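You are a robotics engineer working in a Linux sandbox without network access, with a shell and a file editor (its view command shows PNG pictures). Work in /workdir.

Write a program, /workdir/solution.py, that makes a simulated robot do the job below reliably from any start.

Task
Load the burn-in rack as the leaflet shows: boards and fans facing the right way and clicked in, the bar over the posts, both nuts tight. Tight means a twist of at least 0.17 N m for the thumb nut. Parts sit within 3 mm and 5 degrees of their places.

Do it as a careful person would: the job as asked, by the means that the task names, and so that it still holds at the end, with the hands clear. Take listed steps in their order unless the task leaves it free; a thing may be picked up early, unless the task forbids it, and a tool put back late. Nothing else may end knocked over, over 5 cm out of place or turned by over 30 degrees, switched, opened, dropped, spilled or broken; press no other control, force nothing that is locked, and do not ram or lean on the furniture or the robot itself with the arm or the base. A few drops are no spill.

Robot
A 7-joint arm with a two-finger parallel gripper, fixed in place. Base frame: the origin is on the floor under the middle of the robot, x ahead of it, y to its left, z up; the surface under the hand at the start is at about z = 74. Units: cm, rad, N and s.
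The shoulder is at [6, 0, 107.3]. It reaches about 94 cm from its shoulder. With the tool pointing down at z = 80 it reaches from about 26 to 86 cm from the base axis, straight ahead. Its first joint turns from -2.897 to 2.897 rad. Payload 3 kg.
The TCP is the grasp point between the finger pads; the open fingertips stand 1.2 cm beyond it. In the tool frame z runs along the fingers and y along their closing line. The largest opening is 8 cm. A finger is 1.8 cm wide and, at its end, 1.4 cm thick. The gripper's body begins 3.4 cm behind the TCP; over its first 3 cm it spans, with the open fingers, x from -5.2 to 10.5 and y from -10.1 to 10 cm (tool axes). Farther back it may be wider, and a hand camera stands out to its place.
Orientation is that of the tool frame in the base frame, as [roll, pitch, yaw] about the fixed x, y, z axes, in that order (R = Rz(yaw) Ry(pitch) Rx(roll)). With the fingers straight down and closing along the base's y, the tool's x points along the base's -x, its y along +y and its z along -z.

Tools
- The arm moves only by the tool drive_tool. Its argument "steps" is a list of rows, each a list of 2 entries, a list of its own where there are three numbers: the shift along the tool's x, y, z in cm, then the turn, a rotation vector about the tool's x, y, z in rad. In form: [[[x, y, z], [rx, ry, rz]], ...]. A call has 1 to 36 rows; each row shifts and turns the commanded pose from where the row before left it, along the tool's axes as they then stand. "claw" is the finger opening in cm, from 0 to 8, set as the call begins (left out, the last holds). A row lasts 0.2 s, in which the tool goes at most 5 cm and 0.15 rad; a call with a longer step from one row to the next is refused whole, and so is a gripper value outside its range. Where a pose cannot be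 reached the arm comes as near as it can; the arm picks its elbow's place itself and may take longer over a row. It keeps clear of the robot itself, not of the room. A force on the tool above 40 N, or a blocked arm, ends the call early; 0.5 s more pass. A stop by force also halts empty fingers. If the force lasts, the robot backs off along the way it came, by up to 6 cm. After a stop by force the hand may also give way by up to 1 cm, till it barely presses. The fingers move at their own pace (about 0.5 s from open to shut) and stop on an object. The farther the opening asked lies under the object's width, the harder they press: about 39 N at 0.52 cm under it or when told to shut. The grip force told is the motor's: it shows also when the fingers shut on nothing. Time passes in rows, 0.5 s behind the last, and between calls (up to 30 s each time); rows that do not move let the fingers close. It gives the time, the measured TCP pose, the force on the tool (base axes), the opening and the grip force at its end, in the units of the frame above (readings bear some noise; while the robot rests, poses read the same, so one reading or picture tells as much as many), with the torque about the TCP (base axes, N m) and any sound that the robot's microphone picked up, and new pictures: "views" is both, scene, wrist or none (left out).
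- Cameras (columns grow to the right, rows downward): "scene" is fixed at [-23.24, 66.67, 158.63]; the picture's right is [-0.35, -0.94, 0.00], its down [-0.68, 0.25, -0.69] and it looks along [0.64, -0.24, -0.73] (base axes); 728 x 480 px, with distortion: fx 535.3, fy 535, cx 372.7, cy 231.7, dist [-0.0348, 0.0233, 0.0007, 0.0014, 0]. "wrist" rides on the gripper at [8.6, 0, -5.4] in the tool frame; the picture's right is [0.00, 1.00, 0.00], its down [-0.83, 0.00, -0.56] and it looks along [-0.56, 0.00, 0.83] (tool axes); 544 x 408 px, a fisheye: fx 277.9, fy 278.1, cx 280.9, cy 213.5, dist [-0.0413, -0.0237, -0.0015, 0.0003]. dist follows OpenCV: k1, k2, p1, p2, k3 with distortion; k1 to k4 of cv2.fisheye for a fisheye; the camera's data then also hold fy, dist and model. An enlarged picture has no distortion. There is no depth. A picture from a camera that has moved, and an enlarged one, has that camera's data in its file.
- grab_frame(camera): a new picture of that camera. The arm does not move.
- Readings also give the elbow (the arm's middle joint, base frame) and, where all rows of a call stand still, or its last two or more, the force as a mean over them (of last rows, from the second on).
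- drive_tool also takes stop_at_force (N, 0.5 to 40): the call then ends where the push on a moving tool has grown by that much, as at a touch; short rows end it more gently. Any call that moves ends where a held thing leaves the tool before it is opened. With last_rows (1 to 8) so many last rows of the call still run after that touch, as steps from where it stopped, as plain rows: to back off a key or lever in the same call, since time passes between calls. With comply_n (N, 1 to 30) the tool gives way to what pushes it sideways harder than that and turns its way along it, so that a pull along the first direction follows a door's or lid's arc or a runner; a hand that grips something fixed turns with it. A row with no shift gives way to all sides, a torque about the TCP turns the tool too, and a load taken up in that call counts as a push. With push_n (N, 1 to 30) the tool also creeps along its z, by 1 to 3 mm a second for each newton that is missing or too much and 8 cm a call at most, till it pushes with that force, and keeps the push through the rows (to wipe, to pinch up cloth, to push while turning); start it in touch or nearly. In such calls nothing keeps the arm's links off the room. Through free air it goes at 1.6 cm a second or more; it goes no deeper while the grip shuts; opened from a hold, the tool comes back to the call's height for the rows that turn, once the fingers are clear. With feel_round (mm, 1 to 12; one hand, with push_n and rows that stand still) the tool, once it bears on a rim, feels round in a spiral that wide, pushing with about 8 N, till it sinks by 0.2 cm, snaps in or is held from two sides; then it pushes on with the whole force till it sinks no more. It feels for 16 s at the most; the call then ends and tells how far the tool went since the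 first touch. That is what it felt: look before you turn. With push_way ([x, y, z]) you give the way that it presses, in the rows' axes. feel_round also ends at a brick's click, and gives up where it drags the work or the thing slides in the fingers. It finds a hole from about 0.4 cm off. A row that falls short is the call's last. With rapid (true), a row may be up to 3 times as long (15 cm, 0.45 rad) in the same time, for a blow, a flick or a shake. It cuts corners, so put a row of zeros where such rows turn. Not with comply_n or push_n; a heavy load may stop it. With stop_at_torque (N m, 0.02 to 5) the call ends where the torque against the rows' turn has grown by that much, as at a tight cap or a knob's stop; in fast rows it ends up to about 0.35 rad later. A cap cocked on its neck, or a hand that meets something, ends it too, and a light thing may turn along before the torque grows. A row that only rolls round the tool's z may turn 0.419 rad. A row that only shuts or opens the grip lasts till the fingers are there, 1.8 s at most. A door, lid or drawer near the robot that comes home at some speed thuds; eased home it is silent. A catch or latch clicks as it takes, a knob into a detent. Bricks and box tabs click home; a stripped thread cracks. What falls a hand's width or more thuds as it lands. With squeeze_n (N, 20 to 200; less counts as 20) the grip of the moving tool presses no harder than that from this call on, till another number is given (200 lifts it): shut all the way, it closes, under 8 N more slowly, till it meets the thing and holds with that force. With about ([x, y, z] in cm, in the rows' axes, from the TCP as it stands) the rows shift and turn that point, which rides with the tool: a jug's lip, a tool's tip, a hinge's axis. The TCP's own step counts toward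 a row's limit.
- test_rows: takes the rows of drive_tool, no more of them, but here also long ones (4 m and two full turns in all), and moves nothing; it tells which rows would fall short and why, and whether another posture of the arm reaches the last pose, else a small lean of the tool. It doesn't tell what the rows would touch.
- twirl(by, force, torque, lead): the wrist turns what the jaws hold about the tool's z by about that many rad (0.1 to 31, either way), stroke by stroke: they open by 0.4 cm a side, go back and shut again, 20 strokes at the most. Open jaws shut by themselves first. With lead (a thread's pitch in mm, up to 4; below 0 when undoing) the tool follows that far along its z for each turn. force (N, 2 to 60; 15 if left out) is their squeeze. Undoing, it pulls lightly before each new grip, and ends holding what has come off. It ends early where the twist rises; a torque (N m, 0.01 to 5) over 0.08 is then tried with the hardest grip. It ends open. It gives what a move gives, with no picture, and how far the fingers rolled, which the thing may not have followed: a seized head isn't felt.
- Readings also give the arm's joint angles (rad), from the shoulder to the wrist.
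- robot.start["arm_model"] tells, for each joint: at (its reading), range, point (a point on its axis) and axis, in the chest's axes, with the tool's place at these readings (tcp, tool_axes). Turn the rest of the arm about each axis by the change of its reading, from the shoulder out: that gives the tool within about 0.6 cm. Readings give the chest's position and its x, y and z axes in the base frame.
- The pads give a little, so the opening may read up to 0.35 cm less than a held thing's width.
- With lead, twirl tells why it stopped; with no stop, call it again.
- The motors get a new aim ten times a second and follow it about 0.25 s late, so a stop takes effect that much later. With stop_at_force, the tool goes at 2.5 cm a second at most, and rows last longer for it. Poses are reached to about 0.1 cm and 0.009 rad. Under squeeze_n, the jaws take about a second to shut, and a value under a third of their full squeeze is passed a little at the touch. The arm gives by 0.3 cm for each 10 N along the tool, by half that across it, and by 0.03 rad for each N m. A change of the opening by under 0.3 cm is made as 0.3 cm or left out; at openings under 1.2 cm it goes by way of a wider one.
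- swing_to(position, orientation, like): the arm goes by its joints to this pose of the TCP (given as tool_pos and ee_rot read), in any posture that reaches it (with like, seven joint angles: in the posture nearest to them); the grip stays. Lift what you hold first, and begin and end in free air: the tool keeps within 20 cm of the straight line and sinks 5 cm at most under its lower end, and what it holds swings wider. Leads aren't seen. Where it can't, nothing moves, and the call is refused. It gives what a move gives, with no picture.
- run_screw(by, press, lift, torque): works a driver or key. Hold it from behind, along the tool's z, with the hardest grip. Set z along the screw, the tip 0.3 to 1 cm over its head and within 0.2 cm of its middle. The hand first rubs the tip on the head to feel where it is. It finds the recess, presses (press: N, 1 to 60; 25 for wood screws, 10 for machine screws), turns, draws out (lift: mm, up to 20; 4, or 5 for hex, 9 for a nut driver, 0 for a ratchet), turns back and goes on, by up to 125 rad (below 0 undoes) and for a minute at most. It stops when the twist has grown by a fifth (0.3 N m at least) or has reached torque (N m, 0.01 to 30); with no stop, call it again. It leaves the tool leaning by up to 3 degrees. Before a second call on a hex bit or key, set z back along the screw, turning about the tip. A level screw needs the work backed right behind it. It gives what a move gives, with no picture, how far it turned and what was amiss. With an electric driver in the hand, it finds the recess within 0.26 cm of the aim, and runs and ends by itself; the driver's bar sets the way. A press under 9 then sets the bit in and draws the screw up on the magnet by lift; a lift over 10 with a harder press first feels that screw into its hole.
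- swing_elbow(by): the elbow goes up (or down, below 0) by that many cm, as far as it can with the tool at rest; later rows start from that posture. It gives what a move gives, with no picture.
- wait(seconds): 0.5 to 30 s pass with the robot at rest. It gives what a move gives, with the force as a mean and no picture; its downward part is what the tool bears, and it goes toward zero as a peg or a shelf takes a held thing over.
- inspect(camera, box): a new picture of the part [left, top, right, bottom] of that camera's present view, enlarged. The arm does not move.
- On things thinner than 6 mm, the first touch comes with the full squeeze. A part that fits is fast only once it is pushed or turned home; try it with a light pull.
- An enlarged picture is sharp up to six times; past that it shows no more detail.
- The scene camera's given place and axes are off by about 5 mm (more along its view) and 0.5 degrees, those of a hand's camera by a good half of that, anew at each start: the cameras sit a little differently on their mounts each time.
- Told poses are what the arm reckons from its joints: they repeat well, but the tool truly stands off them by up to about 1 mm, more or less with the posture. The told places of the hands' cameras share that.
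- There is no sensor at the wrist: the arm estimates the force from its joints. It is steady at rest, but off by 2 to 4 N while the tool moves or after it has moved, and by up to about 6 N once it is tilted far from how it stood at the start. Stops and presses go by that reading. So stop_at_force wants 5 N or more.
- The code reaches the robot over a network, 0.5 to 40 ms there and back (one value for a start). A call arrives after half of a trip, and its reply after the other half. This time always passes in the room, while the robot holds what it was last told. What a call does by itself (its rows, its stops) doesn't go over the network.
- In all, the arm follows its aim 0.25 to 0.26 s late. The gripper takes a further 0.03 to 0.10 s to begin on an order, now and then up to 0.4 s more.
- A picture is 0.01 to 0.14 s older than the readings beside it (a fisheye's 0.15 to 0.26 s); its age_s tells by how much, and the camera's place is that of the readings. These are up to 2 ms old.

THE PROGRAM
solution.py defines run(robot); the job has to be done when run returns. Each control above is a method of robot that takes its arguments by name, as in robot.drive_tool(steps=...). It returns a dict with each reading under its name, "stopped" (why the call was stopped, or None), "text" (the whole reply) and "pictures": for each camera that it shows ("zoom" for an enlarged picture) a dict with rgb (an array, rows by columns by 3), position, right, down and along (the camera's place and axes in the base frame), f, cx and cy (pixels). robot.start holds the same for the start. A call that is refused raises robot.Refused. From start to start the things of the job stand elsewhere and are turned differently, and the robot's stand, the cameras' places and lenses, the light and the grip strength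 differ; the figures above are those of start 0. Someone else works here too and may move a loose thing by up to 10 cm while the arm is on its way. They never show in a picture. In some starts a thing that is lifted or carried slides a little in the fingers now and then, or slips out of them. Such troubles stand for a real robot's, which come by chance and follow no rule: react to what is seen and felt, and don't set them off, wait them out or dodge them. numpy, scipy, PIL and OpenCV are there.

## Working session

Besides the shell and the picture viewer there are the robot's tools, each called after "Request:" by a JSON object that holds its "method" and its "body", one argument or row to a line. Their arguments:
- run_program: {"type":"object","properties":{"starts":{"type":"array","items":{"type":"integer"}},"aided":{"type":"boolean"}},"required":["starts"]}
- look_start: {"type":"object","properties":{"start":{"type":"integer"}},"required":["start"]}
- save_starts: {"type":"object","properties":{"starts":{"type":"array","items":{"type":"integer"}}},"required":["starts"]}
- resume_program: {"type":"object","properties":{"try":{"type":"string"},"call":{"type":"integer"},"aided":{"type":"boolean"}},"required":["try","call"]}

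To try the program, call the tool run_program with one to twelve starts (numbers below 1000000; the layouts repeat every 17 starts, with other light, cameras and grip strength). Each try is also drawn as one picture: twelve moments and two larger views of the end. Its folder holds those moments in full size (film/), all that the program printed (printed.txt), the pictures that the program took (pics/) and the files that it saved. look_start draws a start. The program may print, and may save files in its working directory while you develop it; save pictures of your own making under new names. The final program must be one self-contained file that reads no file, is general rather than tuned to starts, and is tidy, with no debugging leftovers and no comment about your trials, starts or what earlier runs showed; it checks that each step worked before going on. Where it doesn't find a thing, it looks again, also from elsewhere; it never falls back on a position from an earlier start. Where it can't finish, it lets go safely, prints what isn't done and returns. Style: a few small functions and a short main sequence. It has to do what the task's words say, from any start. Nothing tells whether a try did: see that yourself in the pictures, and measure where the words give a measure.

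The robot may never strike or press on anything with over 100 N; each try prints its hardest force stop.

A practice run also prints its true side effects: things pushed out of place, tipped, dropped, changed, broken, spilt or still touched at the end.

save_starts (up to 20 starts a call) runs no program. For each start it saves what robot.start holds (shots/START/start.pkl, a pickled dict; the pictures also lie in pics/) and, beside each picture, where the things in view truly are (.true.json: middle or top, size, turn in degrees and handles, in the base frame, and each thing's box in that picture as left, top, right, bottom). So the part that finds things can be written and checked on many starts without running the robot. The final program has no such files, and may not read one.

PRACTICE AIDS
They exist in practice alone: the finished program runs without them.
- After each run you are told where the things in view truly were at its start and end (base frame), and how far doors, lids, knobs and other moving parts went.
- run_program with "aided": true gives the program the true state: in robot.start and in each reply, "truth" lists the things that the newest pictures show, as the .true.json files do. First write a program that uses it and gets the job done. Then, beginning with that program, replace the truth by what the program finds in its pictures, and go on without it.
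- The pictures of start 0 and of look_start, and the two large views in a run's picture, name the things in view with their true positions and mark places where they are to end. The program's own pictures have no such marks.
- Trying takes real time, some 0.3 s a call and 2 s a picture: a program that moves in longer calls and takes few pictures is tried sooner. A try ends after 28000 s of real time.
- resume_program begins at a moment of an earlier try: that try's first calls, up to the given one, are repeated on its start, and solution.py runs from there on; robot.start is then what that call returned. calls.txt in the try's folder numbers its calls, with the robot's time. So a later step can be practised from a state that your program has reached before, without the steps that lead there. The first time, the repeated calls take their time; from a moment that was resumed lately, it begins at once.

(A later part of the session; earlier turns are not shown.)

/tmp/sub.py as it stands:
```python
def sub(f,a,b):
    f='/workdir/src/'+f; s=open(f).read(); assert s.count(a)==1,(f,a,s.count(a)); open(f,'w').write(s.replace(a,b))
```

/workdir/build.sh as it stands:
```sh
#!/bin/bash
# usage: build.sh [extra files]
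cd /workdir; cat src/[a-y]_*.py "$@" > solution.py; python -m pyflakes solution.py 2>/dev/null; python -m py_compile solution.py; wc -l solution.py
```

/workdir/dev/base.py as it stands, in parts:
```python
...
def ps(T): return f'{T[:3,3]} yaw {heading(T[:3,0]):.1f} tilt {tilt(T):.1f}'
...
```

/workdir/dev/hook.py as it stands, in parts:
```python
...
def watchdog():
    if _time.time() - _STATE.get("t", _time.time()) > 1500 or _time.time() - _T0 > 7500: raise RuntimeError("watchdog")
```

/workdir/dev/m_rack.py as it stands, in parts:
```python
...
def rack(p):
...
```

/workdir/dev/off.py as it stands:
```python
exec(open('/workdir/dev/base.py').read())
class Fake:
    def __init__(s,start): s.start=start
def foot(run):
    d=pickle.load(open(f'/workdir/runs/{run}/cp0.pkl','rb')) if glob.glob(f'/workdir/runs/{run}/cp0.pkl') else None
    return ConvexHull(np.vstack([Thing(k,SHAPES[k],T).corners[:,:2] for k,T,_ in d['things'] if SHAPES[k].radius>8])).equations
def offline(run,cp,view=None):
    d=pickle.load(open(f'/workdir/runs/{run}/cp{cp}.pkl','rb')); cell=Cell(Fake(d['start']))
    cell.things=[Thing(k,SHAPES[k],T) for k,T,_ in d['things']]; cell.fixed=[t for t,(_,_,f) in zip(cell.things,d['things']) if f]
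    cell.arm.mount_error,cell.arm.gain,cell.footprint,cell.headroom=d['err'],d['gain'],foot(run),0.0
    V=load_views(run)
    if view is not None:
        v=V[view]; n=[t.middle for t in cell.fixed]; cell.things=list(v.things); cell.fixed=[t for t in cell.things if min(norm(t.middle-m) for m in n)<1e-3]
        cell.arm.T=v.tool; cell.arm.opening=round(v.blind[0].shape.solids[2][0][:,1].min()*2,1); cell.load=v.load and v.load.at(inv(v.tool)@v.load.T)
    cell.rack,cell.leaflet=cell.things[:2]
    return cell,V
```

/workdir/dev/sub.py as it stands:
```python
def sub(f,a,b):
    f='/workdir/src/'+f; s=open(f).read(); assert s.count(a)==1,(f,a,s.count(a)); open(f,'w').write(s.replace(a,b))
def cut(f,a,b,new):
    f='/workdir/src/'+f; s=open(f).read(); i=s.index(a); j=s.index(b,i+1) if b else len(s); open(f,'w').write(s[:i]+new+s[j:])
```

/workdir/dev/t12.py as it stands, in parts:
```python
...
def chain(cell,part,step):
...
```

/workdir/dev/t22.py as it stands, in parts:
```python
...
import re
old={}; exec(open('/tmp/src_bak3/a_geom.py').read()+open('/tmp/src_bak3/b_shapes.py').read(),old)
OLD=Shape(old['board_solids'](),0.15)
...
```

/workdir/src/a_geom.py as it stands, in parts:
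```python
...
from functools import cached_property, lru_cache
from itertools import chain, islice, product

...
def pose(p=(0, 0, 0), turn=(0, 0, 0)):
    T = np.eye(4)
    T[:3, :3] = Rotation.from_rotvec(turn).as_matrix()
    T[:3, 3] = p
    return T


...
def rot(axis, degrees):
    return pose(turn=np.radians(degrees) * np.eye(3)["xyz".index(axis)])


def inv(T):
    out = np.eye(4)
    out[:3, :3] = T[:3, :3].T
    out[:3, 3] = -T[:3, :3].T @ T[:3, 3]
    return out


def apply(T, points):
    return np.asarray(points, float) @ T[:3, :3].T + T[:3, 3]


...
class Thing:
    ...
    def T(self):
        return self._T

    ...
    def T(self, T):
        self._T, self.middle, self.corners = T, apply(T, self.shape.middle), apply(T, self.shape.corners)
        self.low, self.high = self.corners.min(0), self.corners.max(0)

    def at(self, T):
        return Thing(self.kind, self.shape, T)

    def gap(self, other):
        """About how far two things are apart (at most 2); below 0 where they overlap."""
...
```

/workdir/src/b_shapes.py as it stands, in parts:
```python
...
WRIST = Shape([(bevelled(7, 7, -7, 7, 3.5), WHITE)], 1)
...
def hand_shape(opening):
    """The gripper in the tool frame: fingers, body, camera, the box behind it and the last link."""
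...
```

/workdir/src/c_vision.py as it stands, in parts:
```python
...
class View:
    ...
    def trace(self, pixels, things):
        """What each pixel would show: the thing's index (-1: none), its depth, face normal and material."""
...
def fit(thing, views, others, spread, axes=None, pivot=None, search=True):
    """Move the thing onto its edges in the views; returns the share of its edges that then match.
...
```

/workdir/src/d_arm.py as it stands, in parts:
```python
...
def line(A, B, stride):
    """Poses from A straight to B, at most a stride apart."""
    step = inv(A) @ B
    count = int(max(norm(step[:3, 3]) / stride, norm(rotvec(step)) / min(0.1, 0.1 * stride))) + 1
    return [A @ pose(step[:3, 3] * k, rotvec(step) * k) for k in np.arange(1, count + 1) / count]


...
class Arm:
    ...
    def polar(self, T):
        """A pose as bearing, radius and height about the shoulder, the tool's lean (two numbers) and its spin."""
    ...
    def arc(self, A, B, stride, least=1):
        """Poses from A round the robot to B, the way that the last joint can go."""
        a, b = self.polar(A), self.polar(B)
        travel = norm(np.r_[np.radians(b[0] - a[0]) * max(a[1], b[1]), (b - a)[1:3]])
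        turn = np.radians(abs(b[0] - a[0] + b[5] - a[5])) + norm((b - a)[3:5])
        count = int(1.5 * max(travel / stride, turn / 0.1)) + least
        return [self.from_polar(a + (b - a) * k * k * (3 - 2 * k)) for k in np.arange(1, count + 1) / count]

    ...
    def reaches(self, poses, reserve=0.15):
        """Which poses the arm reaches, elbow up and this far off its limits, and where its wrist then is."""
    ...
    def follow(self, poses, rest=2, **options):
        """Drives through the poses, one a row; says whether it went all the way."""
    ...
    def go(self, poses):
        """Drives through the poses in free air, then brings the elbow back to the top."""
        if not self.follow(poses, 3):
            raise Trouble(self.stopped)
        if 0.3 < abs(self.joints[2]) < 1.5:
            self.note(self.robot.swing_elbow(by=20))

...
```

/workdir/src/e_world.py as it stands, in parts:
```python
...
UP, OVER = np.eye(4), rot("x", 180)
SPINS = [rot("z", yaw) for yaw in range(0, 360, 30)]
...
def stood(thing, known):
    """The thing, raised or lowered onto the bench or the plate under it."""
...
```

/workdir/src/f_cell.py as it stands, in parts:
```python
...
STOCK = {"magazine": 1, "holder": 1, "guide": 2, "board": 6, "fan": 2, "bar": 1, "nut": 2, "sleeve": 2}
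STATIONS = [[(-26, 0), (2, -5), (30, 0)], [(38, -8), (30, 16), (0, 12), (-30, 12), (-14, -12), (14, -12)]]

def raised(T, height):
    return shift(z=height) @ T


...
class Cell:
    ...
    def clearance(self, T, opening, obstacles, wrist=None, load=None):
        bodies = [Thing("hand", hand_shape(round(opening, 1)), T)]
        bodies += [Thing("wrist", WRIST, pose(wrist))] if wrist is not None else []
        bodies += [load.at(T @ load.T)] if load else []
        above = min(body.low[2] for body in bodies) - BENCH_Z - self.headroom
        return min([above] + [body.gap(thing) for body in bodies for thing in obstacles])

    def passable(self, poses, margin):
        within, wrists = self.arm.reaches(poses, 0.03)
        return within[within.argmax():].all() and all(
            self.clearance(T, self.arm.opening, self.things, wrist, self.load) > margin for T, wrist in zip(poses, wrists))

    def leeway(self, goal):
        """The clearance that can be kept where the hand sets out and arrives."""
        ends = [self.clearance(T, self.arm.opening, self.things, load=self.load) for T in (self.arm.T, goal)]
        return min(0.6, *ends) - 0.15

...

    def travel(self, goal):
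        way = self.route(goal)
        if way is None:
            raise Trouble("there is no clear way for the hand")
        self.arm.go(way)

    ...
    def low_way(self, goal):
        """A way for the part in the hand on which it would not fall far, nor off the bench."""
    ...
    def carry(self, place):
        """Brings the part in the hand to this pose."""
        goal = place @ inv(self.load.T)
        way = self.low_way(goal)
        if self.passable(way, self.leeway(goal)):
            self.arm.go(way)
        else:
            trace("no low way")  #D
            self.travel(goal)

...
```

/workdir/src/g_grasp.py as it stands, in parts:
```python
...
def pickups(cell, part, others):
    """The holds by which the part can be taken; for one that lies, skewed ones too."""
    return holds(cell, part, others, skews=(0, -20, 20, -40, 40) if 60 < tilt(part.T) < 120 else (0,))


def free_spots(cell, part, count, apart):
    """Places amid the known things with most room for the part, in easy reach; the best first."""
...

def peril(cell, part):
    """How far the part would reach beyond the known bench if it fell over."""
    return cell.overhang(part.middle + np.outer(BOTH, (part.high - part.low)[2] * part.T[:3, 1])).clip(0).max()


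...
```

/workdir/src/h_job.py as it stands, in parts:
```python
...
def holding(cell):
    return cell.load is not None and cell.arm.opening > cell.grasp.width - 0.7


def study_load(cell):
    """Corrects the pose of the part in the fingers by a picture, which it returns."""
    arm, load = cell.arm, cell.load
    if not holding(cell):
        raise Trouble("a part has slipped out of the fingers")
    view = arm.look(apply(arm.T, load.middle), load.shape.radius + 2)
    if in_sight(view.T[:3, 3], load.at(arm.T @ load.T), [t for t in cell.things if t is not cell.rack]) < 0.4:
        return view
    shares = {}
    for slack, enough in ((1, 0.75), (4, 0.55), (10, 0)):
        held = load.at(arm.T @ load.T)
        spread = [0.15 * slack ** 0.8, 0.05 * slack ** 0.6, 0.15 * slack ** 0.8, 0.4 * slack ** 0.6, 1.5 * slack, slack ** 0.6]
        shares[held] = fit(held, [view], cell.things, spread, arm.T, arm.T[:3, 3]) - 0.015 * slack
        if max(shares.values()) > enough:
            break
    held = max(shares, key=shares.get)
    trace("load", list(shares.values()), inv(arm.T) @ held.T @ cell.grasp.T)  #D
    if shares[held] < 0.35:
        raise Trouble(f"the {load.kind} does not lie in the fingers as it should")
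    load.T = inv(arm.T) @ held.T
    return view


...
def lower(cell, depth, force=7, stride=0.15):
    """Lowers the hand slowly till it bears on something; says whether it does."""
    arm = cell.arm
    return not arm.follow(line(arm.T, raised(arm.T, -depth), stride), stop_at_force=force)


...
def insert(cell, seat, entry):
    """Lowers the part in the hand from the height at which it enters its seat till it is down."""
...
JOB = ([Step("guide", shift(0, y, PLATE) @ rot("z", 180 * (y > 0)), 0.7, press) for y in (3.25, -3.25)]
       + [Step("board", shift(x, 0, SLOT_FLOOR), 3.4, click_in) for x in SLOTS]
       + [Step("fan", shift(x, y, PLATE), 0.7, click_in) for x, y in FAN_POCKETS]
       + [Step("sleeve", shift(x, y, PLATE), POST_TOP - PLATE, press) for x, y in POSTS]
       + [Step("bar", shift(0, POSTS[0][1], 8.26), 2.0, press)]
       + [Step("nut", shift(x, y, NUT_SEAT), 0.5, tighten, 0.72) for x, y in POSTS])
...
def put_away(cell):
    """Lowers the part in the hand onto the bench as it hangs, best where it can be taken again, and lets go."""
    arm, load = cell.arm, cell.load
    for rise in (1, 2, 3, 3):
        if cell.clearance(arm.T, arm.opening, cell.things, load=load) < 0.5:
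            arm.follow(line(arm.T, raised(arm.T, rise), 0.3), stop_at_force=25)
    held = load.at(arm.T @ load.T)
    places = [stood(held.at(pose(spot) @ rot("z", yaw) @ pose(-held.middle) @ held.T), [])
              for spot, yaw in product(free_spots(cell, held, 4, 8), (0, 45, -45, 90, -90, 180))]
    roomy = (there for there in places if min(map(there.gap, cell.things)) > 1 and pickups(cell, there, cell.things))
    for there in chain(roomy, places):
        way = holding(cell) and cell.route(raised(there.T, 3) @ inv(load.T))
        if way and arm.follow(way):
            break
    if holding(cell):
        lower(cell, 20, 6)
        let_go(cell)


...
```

View /workdir/v/a.png

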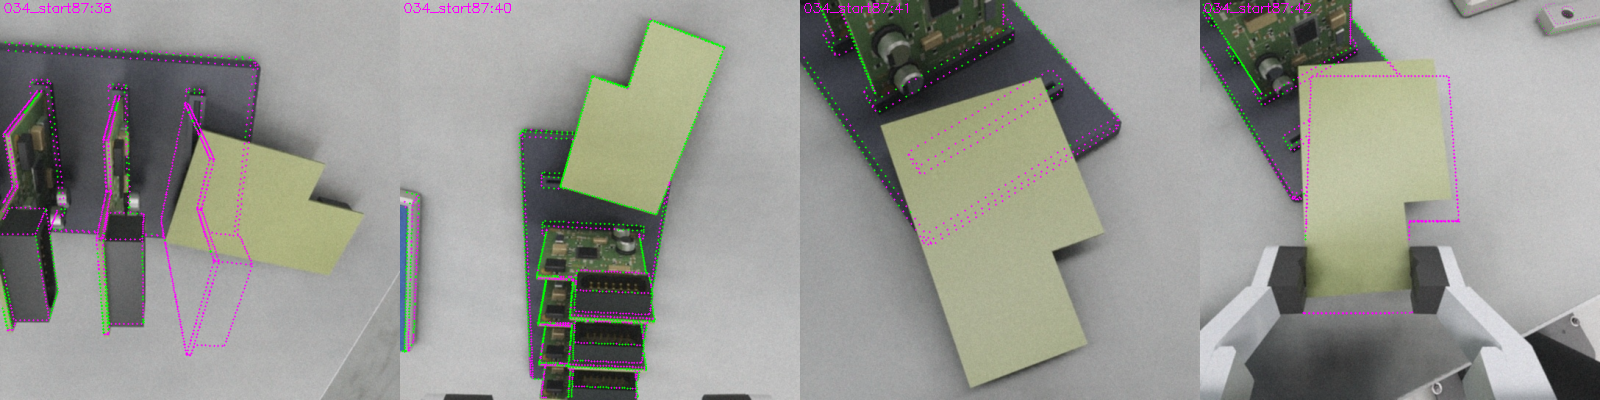

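```bash
cd /workdir && grep -E "=====|plan " runs/034_start87/log.txt | sed -n 5,9p | cut -d' ' -f2- | tr -s ' ' | cut -c1-140; cat > /tmp/t4.py <<'E'
exec(open('/workdir/dev/off.py').read())
def why(cell,T,wrist=None):
    bodies=[Thing('hand',hand_shape(round(cell.arm.opening,1)),T)]+([Thing('wrist',WRIST,pose(wrist))] if wrist is not None else [])+([cell.load.at(T@cell.load.T)] if cell.load else [])
    return min([(round(b.gap(t),2),b.kind,t.kind) for b in bodies for t in cell.things]+[(round(b.low[2]-74,2),b.kind,'bench') for b in bodies])
for vi,cp,spin in ((36,2,None),(42,2,None)):
    cell,V=offline('034_start87',cp,vi); arm=cell.arm; held=cell.load.at(arm.T@cell.load.T); s=4
    print(fit(held,[V[vi]],cell.things,[0.15*s**.8,.05*s**.6,.15*s**.8,.4*s**.6,1.5*s,s**.6],arm.T,arm.T[:3,3])); cell.load.T=inv(arm.T)@held.T
    goal=raised(cell.rack.T@JOB[cp].seat,5.4)@inv(cell.load.T) if vi==36 else raised(pose((45.9,35.2,76.5),np.radians((0,0,134.72))),5.4)@inv(cell.load.T)
    print('start',why(cell,arm.T),'goal',why(cell,goal),arm.polar(arm.T),arm.polar(goal),arm.reaches([arm.T,goal],.03)[0])
    way=cell.low_way(goal); w,wr=arm.reaches(way,.03); print(''.join('.x'[not a] for a in w),min(why(cell,T,x) for T,x in zip(way,wr)))
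    for rise in (4,10,20):
        level=min(arm.T[2,3],goal[2,3])+rise; A,B=(raised(T,max(0,level-T[2,3])) for T in (arm.T,goal))
        for way in (line(arm.T,A,1.6),[A]+arm.arc(A,B,2.2),line(B,goal,1.6)):
            w,wr=arm.reaches(way,.03); print(rise,''.join('.x'[not a] for a in w),min(why(cell,T,x) for T,x in zip(way,wr)))
E
python /tmp/t4.py
```

```text
c157 v33 ===== board 2
c164 v35 plan board (0, -1, 0) 0 True <[35.35 45.86 76.2 ] r[ -0. -0.03 -45.28]> lean 3.45 0.03
c198 v41 plan board (1, 1, -45) -20 False <[45.9 35.2 76.5] r[ -0.04 0. 134.72]> lean 52.01 44.97
c256 v47 plan board (9, -1, -15) 0 False <[46.73 15.27 74.77] r[ 33.63 81.18 -36.06]> lean 7.58 11.00
c293 v52 plan board (4, 1, -7) 0 False <[45.9 35.2 76.5] r[ -0.04 0. 134.72]> lean 33.63 51.97
0.9259259259259259
start (np.float32(0.51), 'board', 'magazine') goal (2.0, 'board', 'bar') [ 79.8   53.49 -22.32  -0.    -0.   -23.33] [ 58.2   53.58 -16.72  -0.16   0.01  85.82] [ True  True]
.................................................................. (np.float32(0.21), 'board', 'board')
4 ... (np.float32(0.52), 'board', 'board')
4 ........................... (np.float32(-0.25), 'board', 'board')
4 . (2.0, 'board', 'bar')
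10 ....... (np.float32(0.2), 'board', 'board')
10 ........................... (np.float32(1.85), 'board', 'rack')
10 ... (2.0, 'board', 'bar')
20 ............. (np.float32(0.24), 'board', 'board')
20 ........................... (2.0, 'board', 'bar')
20 ......... (2.0, 'board', 'bar')
0.9830866807610994
start (np.float32(1.83), 'board', 'board') goal (2.0, 'board', 'bar') [ 86.15  48.09 -29.48  -0.81  -0.4  116.47] [ 40.81  54.24 -16.69   0.8    0.12  92.69] [ True  True]
.............................................................................. (np.float32(0.22), 'board', 'board')
4 ... (np.float32(0.36), 'board', 'board')
4 ............................................. (np.float32(-0.37), 'board', 'board')
4 . (2.0, 'board', 'bar')
10 ....... (np.float32(0.34), 'board', 'board')
10 ............................................. (np.float32(1.15), 'board', 'rack')
10 . (2.0, 'board', 'bar')
20 ............. (np.float32(0.31), 'board', 'board')
20 ............................................. (2.0, 'board', 'bar')
20 ..... (2.0, 'board', 'bar')
```

```bash
cd /workdir && python - <<'E'
import sys; sys.path.insert(0,'dev')
from sub import *
cut('f_cell.py','    def leeway(self, goal):','    def travel(self, goal):','''    def leeway(self, T):
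        """The clearance that can be kept near this pose."""
        return min(0.6, self.clearance(T, self.arm.opening, self.things, load=self.load)) - 0.15

    def route(self, goal):
        """The lowest clear way to the goal: up, round the robot, and down; if need be, after a step aside."""
        arm, arriving = self.arm, max(self.leeway(goal), 0)
        leaving = min(self.leeway(arm.T), arriving)
        watchdog()  #D
        for margin, step in product((leaving, min(leaving, 0.1)), SIDESTEPS):
            for rise in (0, 2, 4, 6, 8, 10, 13, 16, 20, 25, 30):
                level = min(arm.T[2, 3], goal[2, 3]) + rise
                A, B = (raised(T, max(0, level - T[2, 3])) for T in (step @ arm.T, goal))
                up, down = line(arm.T, step @ arm.T, 0.3) + line(step @ arm.T, A, 1.6), line(B, goal, 1.6)
                if not self.passable(down, arriving):
                    return None
                if not self.passable(up + down[-1:], margin):
                    break
                if self.passable([A] + arm.arc(A, B, 2.2), 1.2):
                    if step is not UP or margin < leaving: trace("sidestep", step[:2, 3], margin)  #D
                    return up + [A] + arm.arc(A, B, 4) + [B] + down
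        return None

''')
sub('f_cell.py','if self.passable(way, self.leeway(goal)):','if self.passable(way, min(self.leeway(self.arm.T), max(self.leeway(goal), 0))):')
sub('f_cell.py','''STATIONS = ''','''SIDESTEPS = [UP] + [pose(length * spin[:3, 0]) for length in (1, 3) for spin in SPINS[::2]]
STATIONS = ''')
cut('h_job.py','    roomy = (there for there in places','    if holding(cell):\n        lower(cell, 20, 6)','''    roomy = (there for there in places if min(map(there.gap, cell.things)) > 1 and pickups(cell, there, cell.things)
             and cell.clearance(there.T @ inv(load.T), arm.opening, cell.things) > 0.3)
    ways = (cell.route(raised(there.T, 3) @ inv(load.T)) for there in chain(roomy, places) if holding(cell))
    arm.follow(next(filter(None, ways), []))
''')
E
grep -n "leeway" src/*.py | wc -l
cat >> /tmp/t4.py <<'E'
    t0=time.time(); w=cell.route(goal); print('route',w and len(w),time.time()-t0)
    held=cell.load.at(arm.T@cell.load.T); load=cell.load
    places=[stood(held.at(pose(spot)@rot("z",yaw)@pose(-held.middle)@held.T),[]) for spot,yaw in product(free_spots(cell,held,4,8),(0,45,-45,90,-90,180))]
    t0=time.time(); print([(round(float(cell.leeway(raised(t.T,3)@inv(load.T))),1),bool(cell.route(raised(t.T,3)@inv(load.T)))) for t in places],time.time()-t0)
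E
python /tmp/t4.py | grep -vE "^(4|10|20|\.)" | uniq | cut -c1-420
```

```text
4
0.9259259259259259
start (np.float32(0.51), 'board', 'magazine') goal (2.0, 'board', 'bar') [ 79.8   53.49 -22.32  -0.    -0.   -23.33] [ 58.2   53.58 -16.72  -0.16   0.01  85.82] [ True  True]
sidestep [-1.  0.] 0.36220363
route 42 0.6707167625427246
sidestep [-1.  0.] 0.36220363
[(0.4, True), (0.4, True), (0.4, True), (0.4, True), (0.4, True), (0.4, True), (0.4, True), (0.4, True), (0.4, True), (0.4, True), (0.4, True), (0.4, True), (0.4, True), (0.4, True), (0.4, True), (0.4, True), (0.4, True), (0.4, True), (0.4, True), (0.4, True), (0.4, True), (0.4, True), (0.4, True), (0.4, False)] 11.30845022201538
0.9830866807610994
start (np.float32(1.83), 'board', 'board') goal (2.0, 'board', 'bar') [ 86.15  48.09 -29.48  -0.81  -0.4  116.47] [ 40.81  54.24 -16.69   0.8    0.12  92.69] [ True  True]
sidestep [-1.  0.] 0.44999999999999996
route 60 1.0552403926849365
[(0.4, False), (0.4, False), (-2.9, False), (0.4, False), (-3.0, False), (-2.1, False), (-2.7, False), (0.4, False), (-3.0, False), (-0.2, False), (-3.0, False), (-0.8, False), (-3.0, False), (-1.1, False), (-3.0, False), (-1.4, False), (-3.0, False), (-2.6, False), (0.4, False), (0.4, False), (-0.4, False), (-1.8, False), (-1.3, False), (-1.9, False)] 0.6038813591003418
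```

```bash
cd /workdir && for a in 100:"cannot be turned" 99:"cannot be turned" 89:"did not get round"; do r=${a%%:*}; n=$(grep -vE '  \* |joints| aim | search |lowered|pressed' runs/034_start$r/log.txt | grep -n "${a#*:}" | head -1 | cut -d: -f1); grep -vE '  \* |joints| aim | search |lowered|pressed' runs/034_start$r/log.txt | sed -n "$((n-5)),$((n+4))p" | cut -d' ' -f2- | tr -s ' ' | sed -E 's/(size_up [^>]*>) \[([^]]*)\].*/\1/' | cut -c1-130; echo; done
```

```text
c381 v75 surveyed [board<[46.22 67.97 74.61] yaw -38.1 tilt 86.1>] missing []
c387 v77 size_up board<[46.2 67.97 74.66] yaw -40.8 tilt 85.4>
c387 v77 plan board (11, -1, -15) 0 False None lean 15.68 False
c391 v78 hover 0.91 <[-0.01 -0.05 -0.01] r[-0.08 0.5 0.03]>
c404 v79 load [0.86] <[ 0.02 0.12 -0.02] r[-0.1 0.04 -0.12]>
c404 v79 TROUBLE the board cannot be turned upright
c416 v81 size_up board<[53.82 21.91 74.64] yaw -36.8 tilt 85.7>
c416 v81 plan board (4, 1, 15) 0 False <[52.95 42.61 76.5 ] r[ -0.05 -0.01 135.31]> lean 55.73 29.97
c421 v82 hover 0.82 <[ 0.14 -0.01 0.2 ] r[-0.04 -0.13 -0.19]>
c436 v83 load [0.91] <[-0.01 0.15 0.03] r[ 0.3 0.14 -0.66]>

c821 v155 ===== nut 13
c828 v157 size_up nut<[85.96 19.83 74.88] yaw -0.0 tilt 13.2>
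c828 v157 plan nut (1, 1, 15) 0 False None lean 46.82 False
c834 v158 hover 0.79 <[ 0.02 0.01 -0.01] r[0.08 0.01 0.06]>
c844 v159 load [0.79] <[-0.02 -0.04 0.01] r[ 0.03 -0.05 0.05]>
c844 v159 TROUBLE the nut cannot be turned upright
c858 v161 size_up nut<[63.97 22.21 74.78] yaw 124.7 tilt 0.0>
c858 v161 plan nut (0, -1, 0) 0 True <[43.93 54.31 83.05] r[ -0.05 0.02 164.96]> lean 0.01 0.03
c862 v162 hover 0.97 <[ 0.01 0.01 -0.01] r[ 0.08 0.07 -0.02]>
c876 v163 load [0.85] <[-0.03 -0.11 -0.03] r[ 0.12 -0.21 0.02]>

c183 v43 surveyed [guide<[50.21 19.99 75.3 ] yaw -148.0 tilt 88.0>] missing []
c191 v45 size_up guide<[50.18 20. 75.32] yaw 32.1 tilt 90.0>
c191 v45 plan guide (11, 1, 0) 0 False <[54.1 10. 74.59] r[-69.28 -69.28 69.28]> lean 0.00 0.00
c195 v46 hover 0.45 <[-0.02 0. 0.04] r[-0. 0.03 0.03]>
c207 v46 opening 2.38 <[-0.29 -0.04 -0.96] r[ 0.66 -0.61 -0.32]>
c209 v46 TROUBLE the fingers did not get round the guide
c215 v48 size_up guide<[50.92 19.74 75.04] yaw -147.4 tilt 89.9>
c215 v48 plan guide (12, 1, 0) 0 False <[54.1 10. 74.59] r[ 69.28 -69.28 -69.28]> lean 2.55 0.00
c219 v49 hover 0.95 <[-0.04 -0.06 0.01] r[-0.09 -0.02 0. ]>
c234 v50 load [0.97] <[0.03 0.15 0.04] r[-0.28 -0.04 0.1 ]>
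```

```bash
cd /workdir && cat >> /tmp/t4.py <<'E'
for spot,yaw in product(free_spots(cell,held,4,8),(0,45,-45,90,-90,180)):
    t=stood(held.at(pose(spot)@rot("z",yaw)@pose(-held.middle)@held.T),[]); G=raised(t.T,3)@inv(load.T); w,wr=arm.reaches([G],.03)
    if cell.leeway(G)>0: print('#',spot[:2],yaw,w,why(cell,G,wr[0]),arm.polar(G))
E
python /tmp/t4.py | grep '^#' | cut -c1-200
```

```text
# [22. 44.] 0 [False] (2.0, 'board', 'bar') [ 74.71  44.57 -28.39  -0.71  -0.55 127.92]
# [22. 44.] 45 [False] (2.0, 'board', 'bar') [ 71.21  42.55 -28.39  -0.06  -0.9  176.41]
# [22. 44.] 90 [False] (np.float32(1.01), 'hand', 'guide') [  66.85   43.23  -28.39    0.64   -0.63 -134.22]
# [26. 52.] 45 [False] (np.float32(1.01), 'board', 'board') [ 69.86  51.43 -28.39  -0.04  -0.9  177.76]
# [52. 26.] 0 [False] (np.float32(1.07), 'hand', 'guide') [ 30.9   48.66 -28.39  -0.13  -0.89 171.72]
# [52. 26.] 45 [False] (np.float32(0.52), 'hand', 'sleeve') [ 27.02  49.06 -28.39   0.58  -0.69 220.61]
```

```bash
cd /workdir && python - <<'E'
import sys; sys.path.insert(0,'dev')
from sub import *
cut('h_job.py','    held = load.at(arm.T @ load.T)\n    places = ','    if holding(cell):\n        lower(cell, 20, 6)','''    hands = (raised(there.T, 3) @ inv(load.T) for there in set_aside(cell))
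    arm.follow(next(filter(None, map(cell.route, hands)), []) if holding(cell) else [])
''')
sub('h_job.py','"""Lowers the part in the hand onto the bench as it hangs, best where it can be taken again, and lets go."""','"""Lowers the part in the hand onto a free spot of the bench, as it hangs, and lets go."""')
sub('g_grasp.py','''def peril(''','''def set_aside(cell):
    """Places on the bench for the part in the hand, as it hangs; first those from which it can be taken again."""
    arm, load = cell.arm, cell.load
    hanging = pose(-apply(arm.T, load.middle)) @ arm.T @ load.T
    places = [stood(load.at(pose(spot) @ rot("z", yaw) @ hanging), [])
              for spot in free_spots(cell, load.at(arm.T @ load.T), 6, 8) for yaw in sorted(range(-150, 181, 30), key=abs)]
    places = list(compress(places, arm.reaches([there.T @ inv(load.T) for there in places])[0]))
    for there in places:
        room = cell.clearance(there.T @ inv(load.T), arm.opening, cell.things)
        if room > 0.3 and min(map(there.gap, cell.things)) > 1 and pickups(cell, there, cell.things):
            yield there
    yield from places


def peril(''')
sub('a_geom.py','from itertools import chain, islice, product','from itertools import compress, islice, product')
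E
sed -n '/^def put_away/,/^def free_hand/p' src/h_job.py
cat > /tmp/t5.py <<'E'
exec(open('/workdir/dev/off.py').read())
for run,cp,vi in (('034_start87',2,36),('034_start87',2,42),('034_start100',4,78),('034_start99',13,158),('033_start71',1,28)):
    cell,V=offline(run,cp,vi); arm=cell.arm; held=cell.load.at(arm.T@cell.load.T); s=4; t0=time.time()
    fit(held,[V[vi]],cell.things,[0.15*s**.8,.05*s**.6,.15*s**.8,.4*s**.6,1.5*s,s**.6],arm.T,arm.T[:3,3]); cell.load.T=inv(arm.T)@held.T
    for k,there in enumerate(set_aside(cell)):
        if cell.route(raised(there.T,3)@inv(cell.load.T)): print(run,k,ps(there.T),min(map(there.gap,cell.things)),len(pickups(cell,there,cell.things)),f'{time.time()-t0:.0f}s'); break
    else: print(run,'none')
E
python /tmp/t5.py
```

```text
def put_away(cell):
    """Lowers the part in the hand onto a free spot of the bench, as it hangs, and lets go."""
    arm, load = cell.arm, cell.load
    for rise in (1, 2, 3, 3):
        if cell.clearance(arm.T, arm.opening, cell.things, load=load) < 0.5:
            arm.follow(line(arm.T, raised(arm.T, rise), 0.3), stop_at_force=25)
    hands = (raised(there.T, 3) @ inv(load.T) for there in set_aside(cell))
    arm.follow(next(filter(None, map(cell.route, hands)), []) if holding(cell) else [])
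    if holding(cell):
        lower(cell, 20, 6)
        let_go(cell)


def free_hand(cell):
sidestep [-1.  0.] 0.36220363
034_start87 0 [27.02 51.17 74.07] yaw 137.1 tilt 9.1 2.0 49 4s
sidestep [-1.  0.] 0.44999999999999996
034_start87 0 [48.26 18.47 76.46] yaw 84.4 tilt 97.6 1.6871341 40 5s
034_start100 0 [50.45 24.98 74.77] yaw -41.7 tilt 85.9 2.0 47 2s
034_start99 0 [64.06 22.16 74.16] yaw 68.1 tilt 13.0 2.0 25 3s
033_start71 0 [58.02 38.01 74.03] yaw 112.6 tilt 0.6 1.8023176 50 3s
```

```bash
cd /workdir && python - <<'E'
import sys; sys.path.insert(0,'dev')
from sub import *
sub('h_job.py','''    hands = (raised(there.T, 3) @ inv(load.T) for there in set_aside(cell))
    arm.follow(next(filter(None, map(cell.route, hands)), []) if holding(cell) else [])
    if holding(cell):
''','''    if holding(cell):
        ways = (cell.route(raised(there.T, 3) @ inv(load.T)) for there in set_aside(cell))
        arm.follow(next(filter(None, ways), []), stop_at_force=15)
''')
E
cat dev/_cfg.py dev/inject.py
```

```text
SEED=3; SKIP=[]; ODDS=dict(guide=.35,board=.15,fan=.45,sleeve=.5,bar=.5,nut=.5)
_follow = Arm.follow; _INJ = dict(left=None, load=None, step=None, n=0)
def _follow_inj(arm, poses, rest=2, **options):
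    cell = _STATE.get("cell"); I = _INJ
    if cell and cell.load is not None and I["load"] is not cell.load:
        I["load"] = cell.load; I.setdefault("rng", np.random.default_rng(int(abs(cell.rack.T[:2, 3]).sum() * 1e4) + SEED))
        I["left"] = I["rng"].uniform(2, 50) if I["rng"].random() < ODDS.get(cell.load.kind, 0) and I["n"] < 1 and (cell.load.kind != "bar" or cell.grasp.name[0] == 0) else None
    if cell and cell.load is not None and I["left"] is not None and not options and arm.opening > 0.5:
        p = arm.T
        for i, T in enumerate(poses):
            I["left"] -= norm((T - p)[:3, 3]); p = T
            if I["left"] < 0:
                I["left"] = None; I["n"] += 1
                if i: _follow(arm, poses[:i], 0)
                _follow(arm, [q for q in poses[i:i + 2] if norm((q - arm.T)[:3, 3]) < 4.9][:1], 1, claw=float(min(8, cell.grasp.width + 0.8)))
                _follow(arm, [], 4, claw=0.0)
                trace("INJECT", cell.load.kind, "at", apply(inv(cell.rack.T), apply(arm.T, cell.load.middle)))
                raise Trouble("injected")
    return _follow(arm, poses, rest, **options)
Arm.follow = _follow_inj
_install = install
def install(cell, step):
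    _INJ["n"] = 0; i = [s is step for s in JOB].index(True)
    if i in SKIP: return
    try: _install(cell, step)
    except Trouble as t:
        trace("FAILED", i, step.kind, t); print("failed", i, step.kind); cell.arm.look_from_outside()
        with suppress(Trouble): free_hand(cell)
        if step.kind in ("guide",): raise
        if step.kind in ("sleeve", "bar"): SKIP.extend(range(12, 15))
```

```bash
cd /workdir && rm -rf /tmp/src_bak7 && cp -r src /tmp/src_bak7 && sed -i 's/SEED=3/SEED=4/; s/board=.15/board=.22/' dev/_cfg.py && ./build.sh dev/hook.py dev/_cfg.py dev/inject.py
```

```text
1948 solution.py
```

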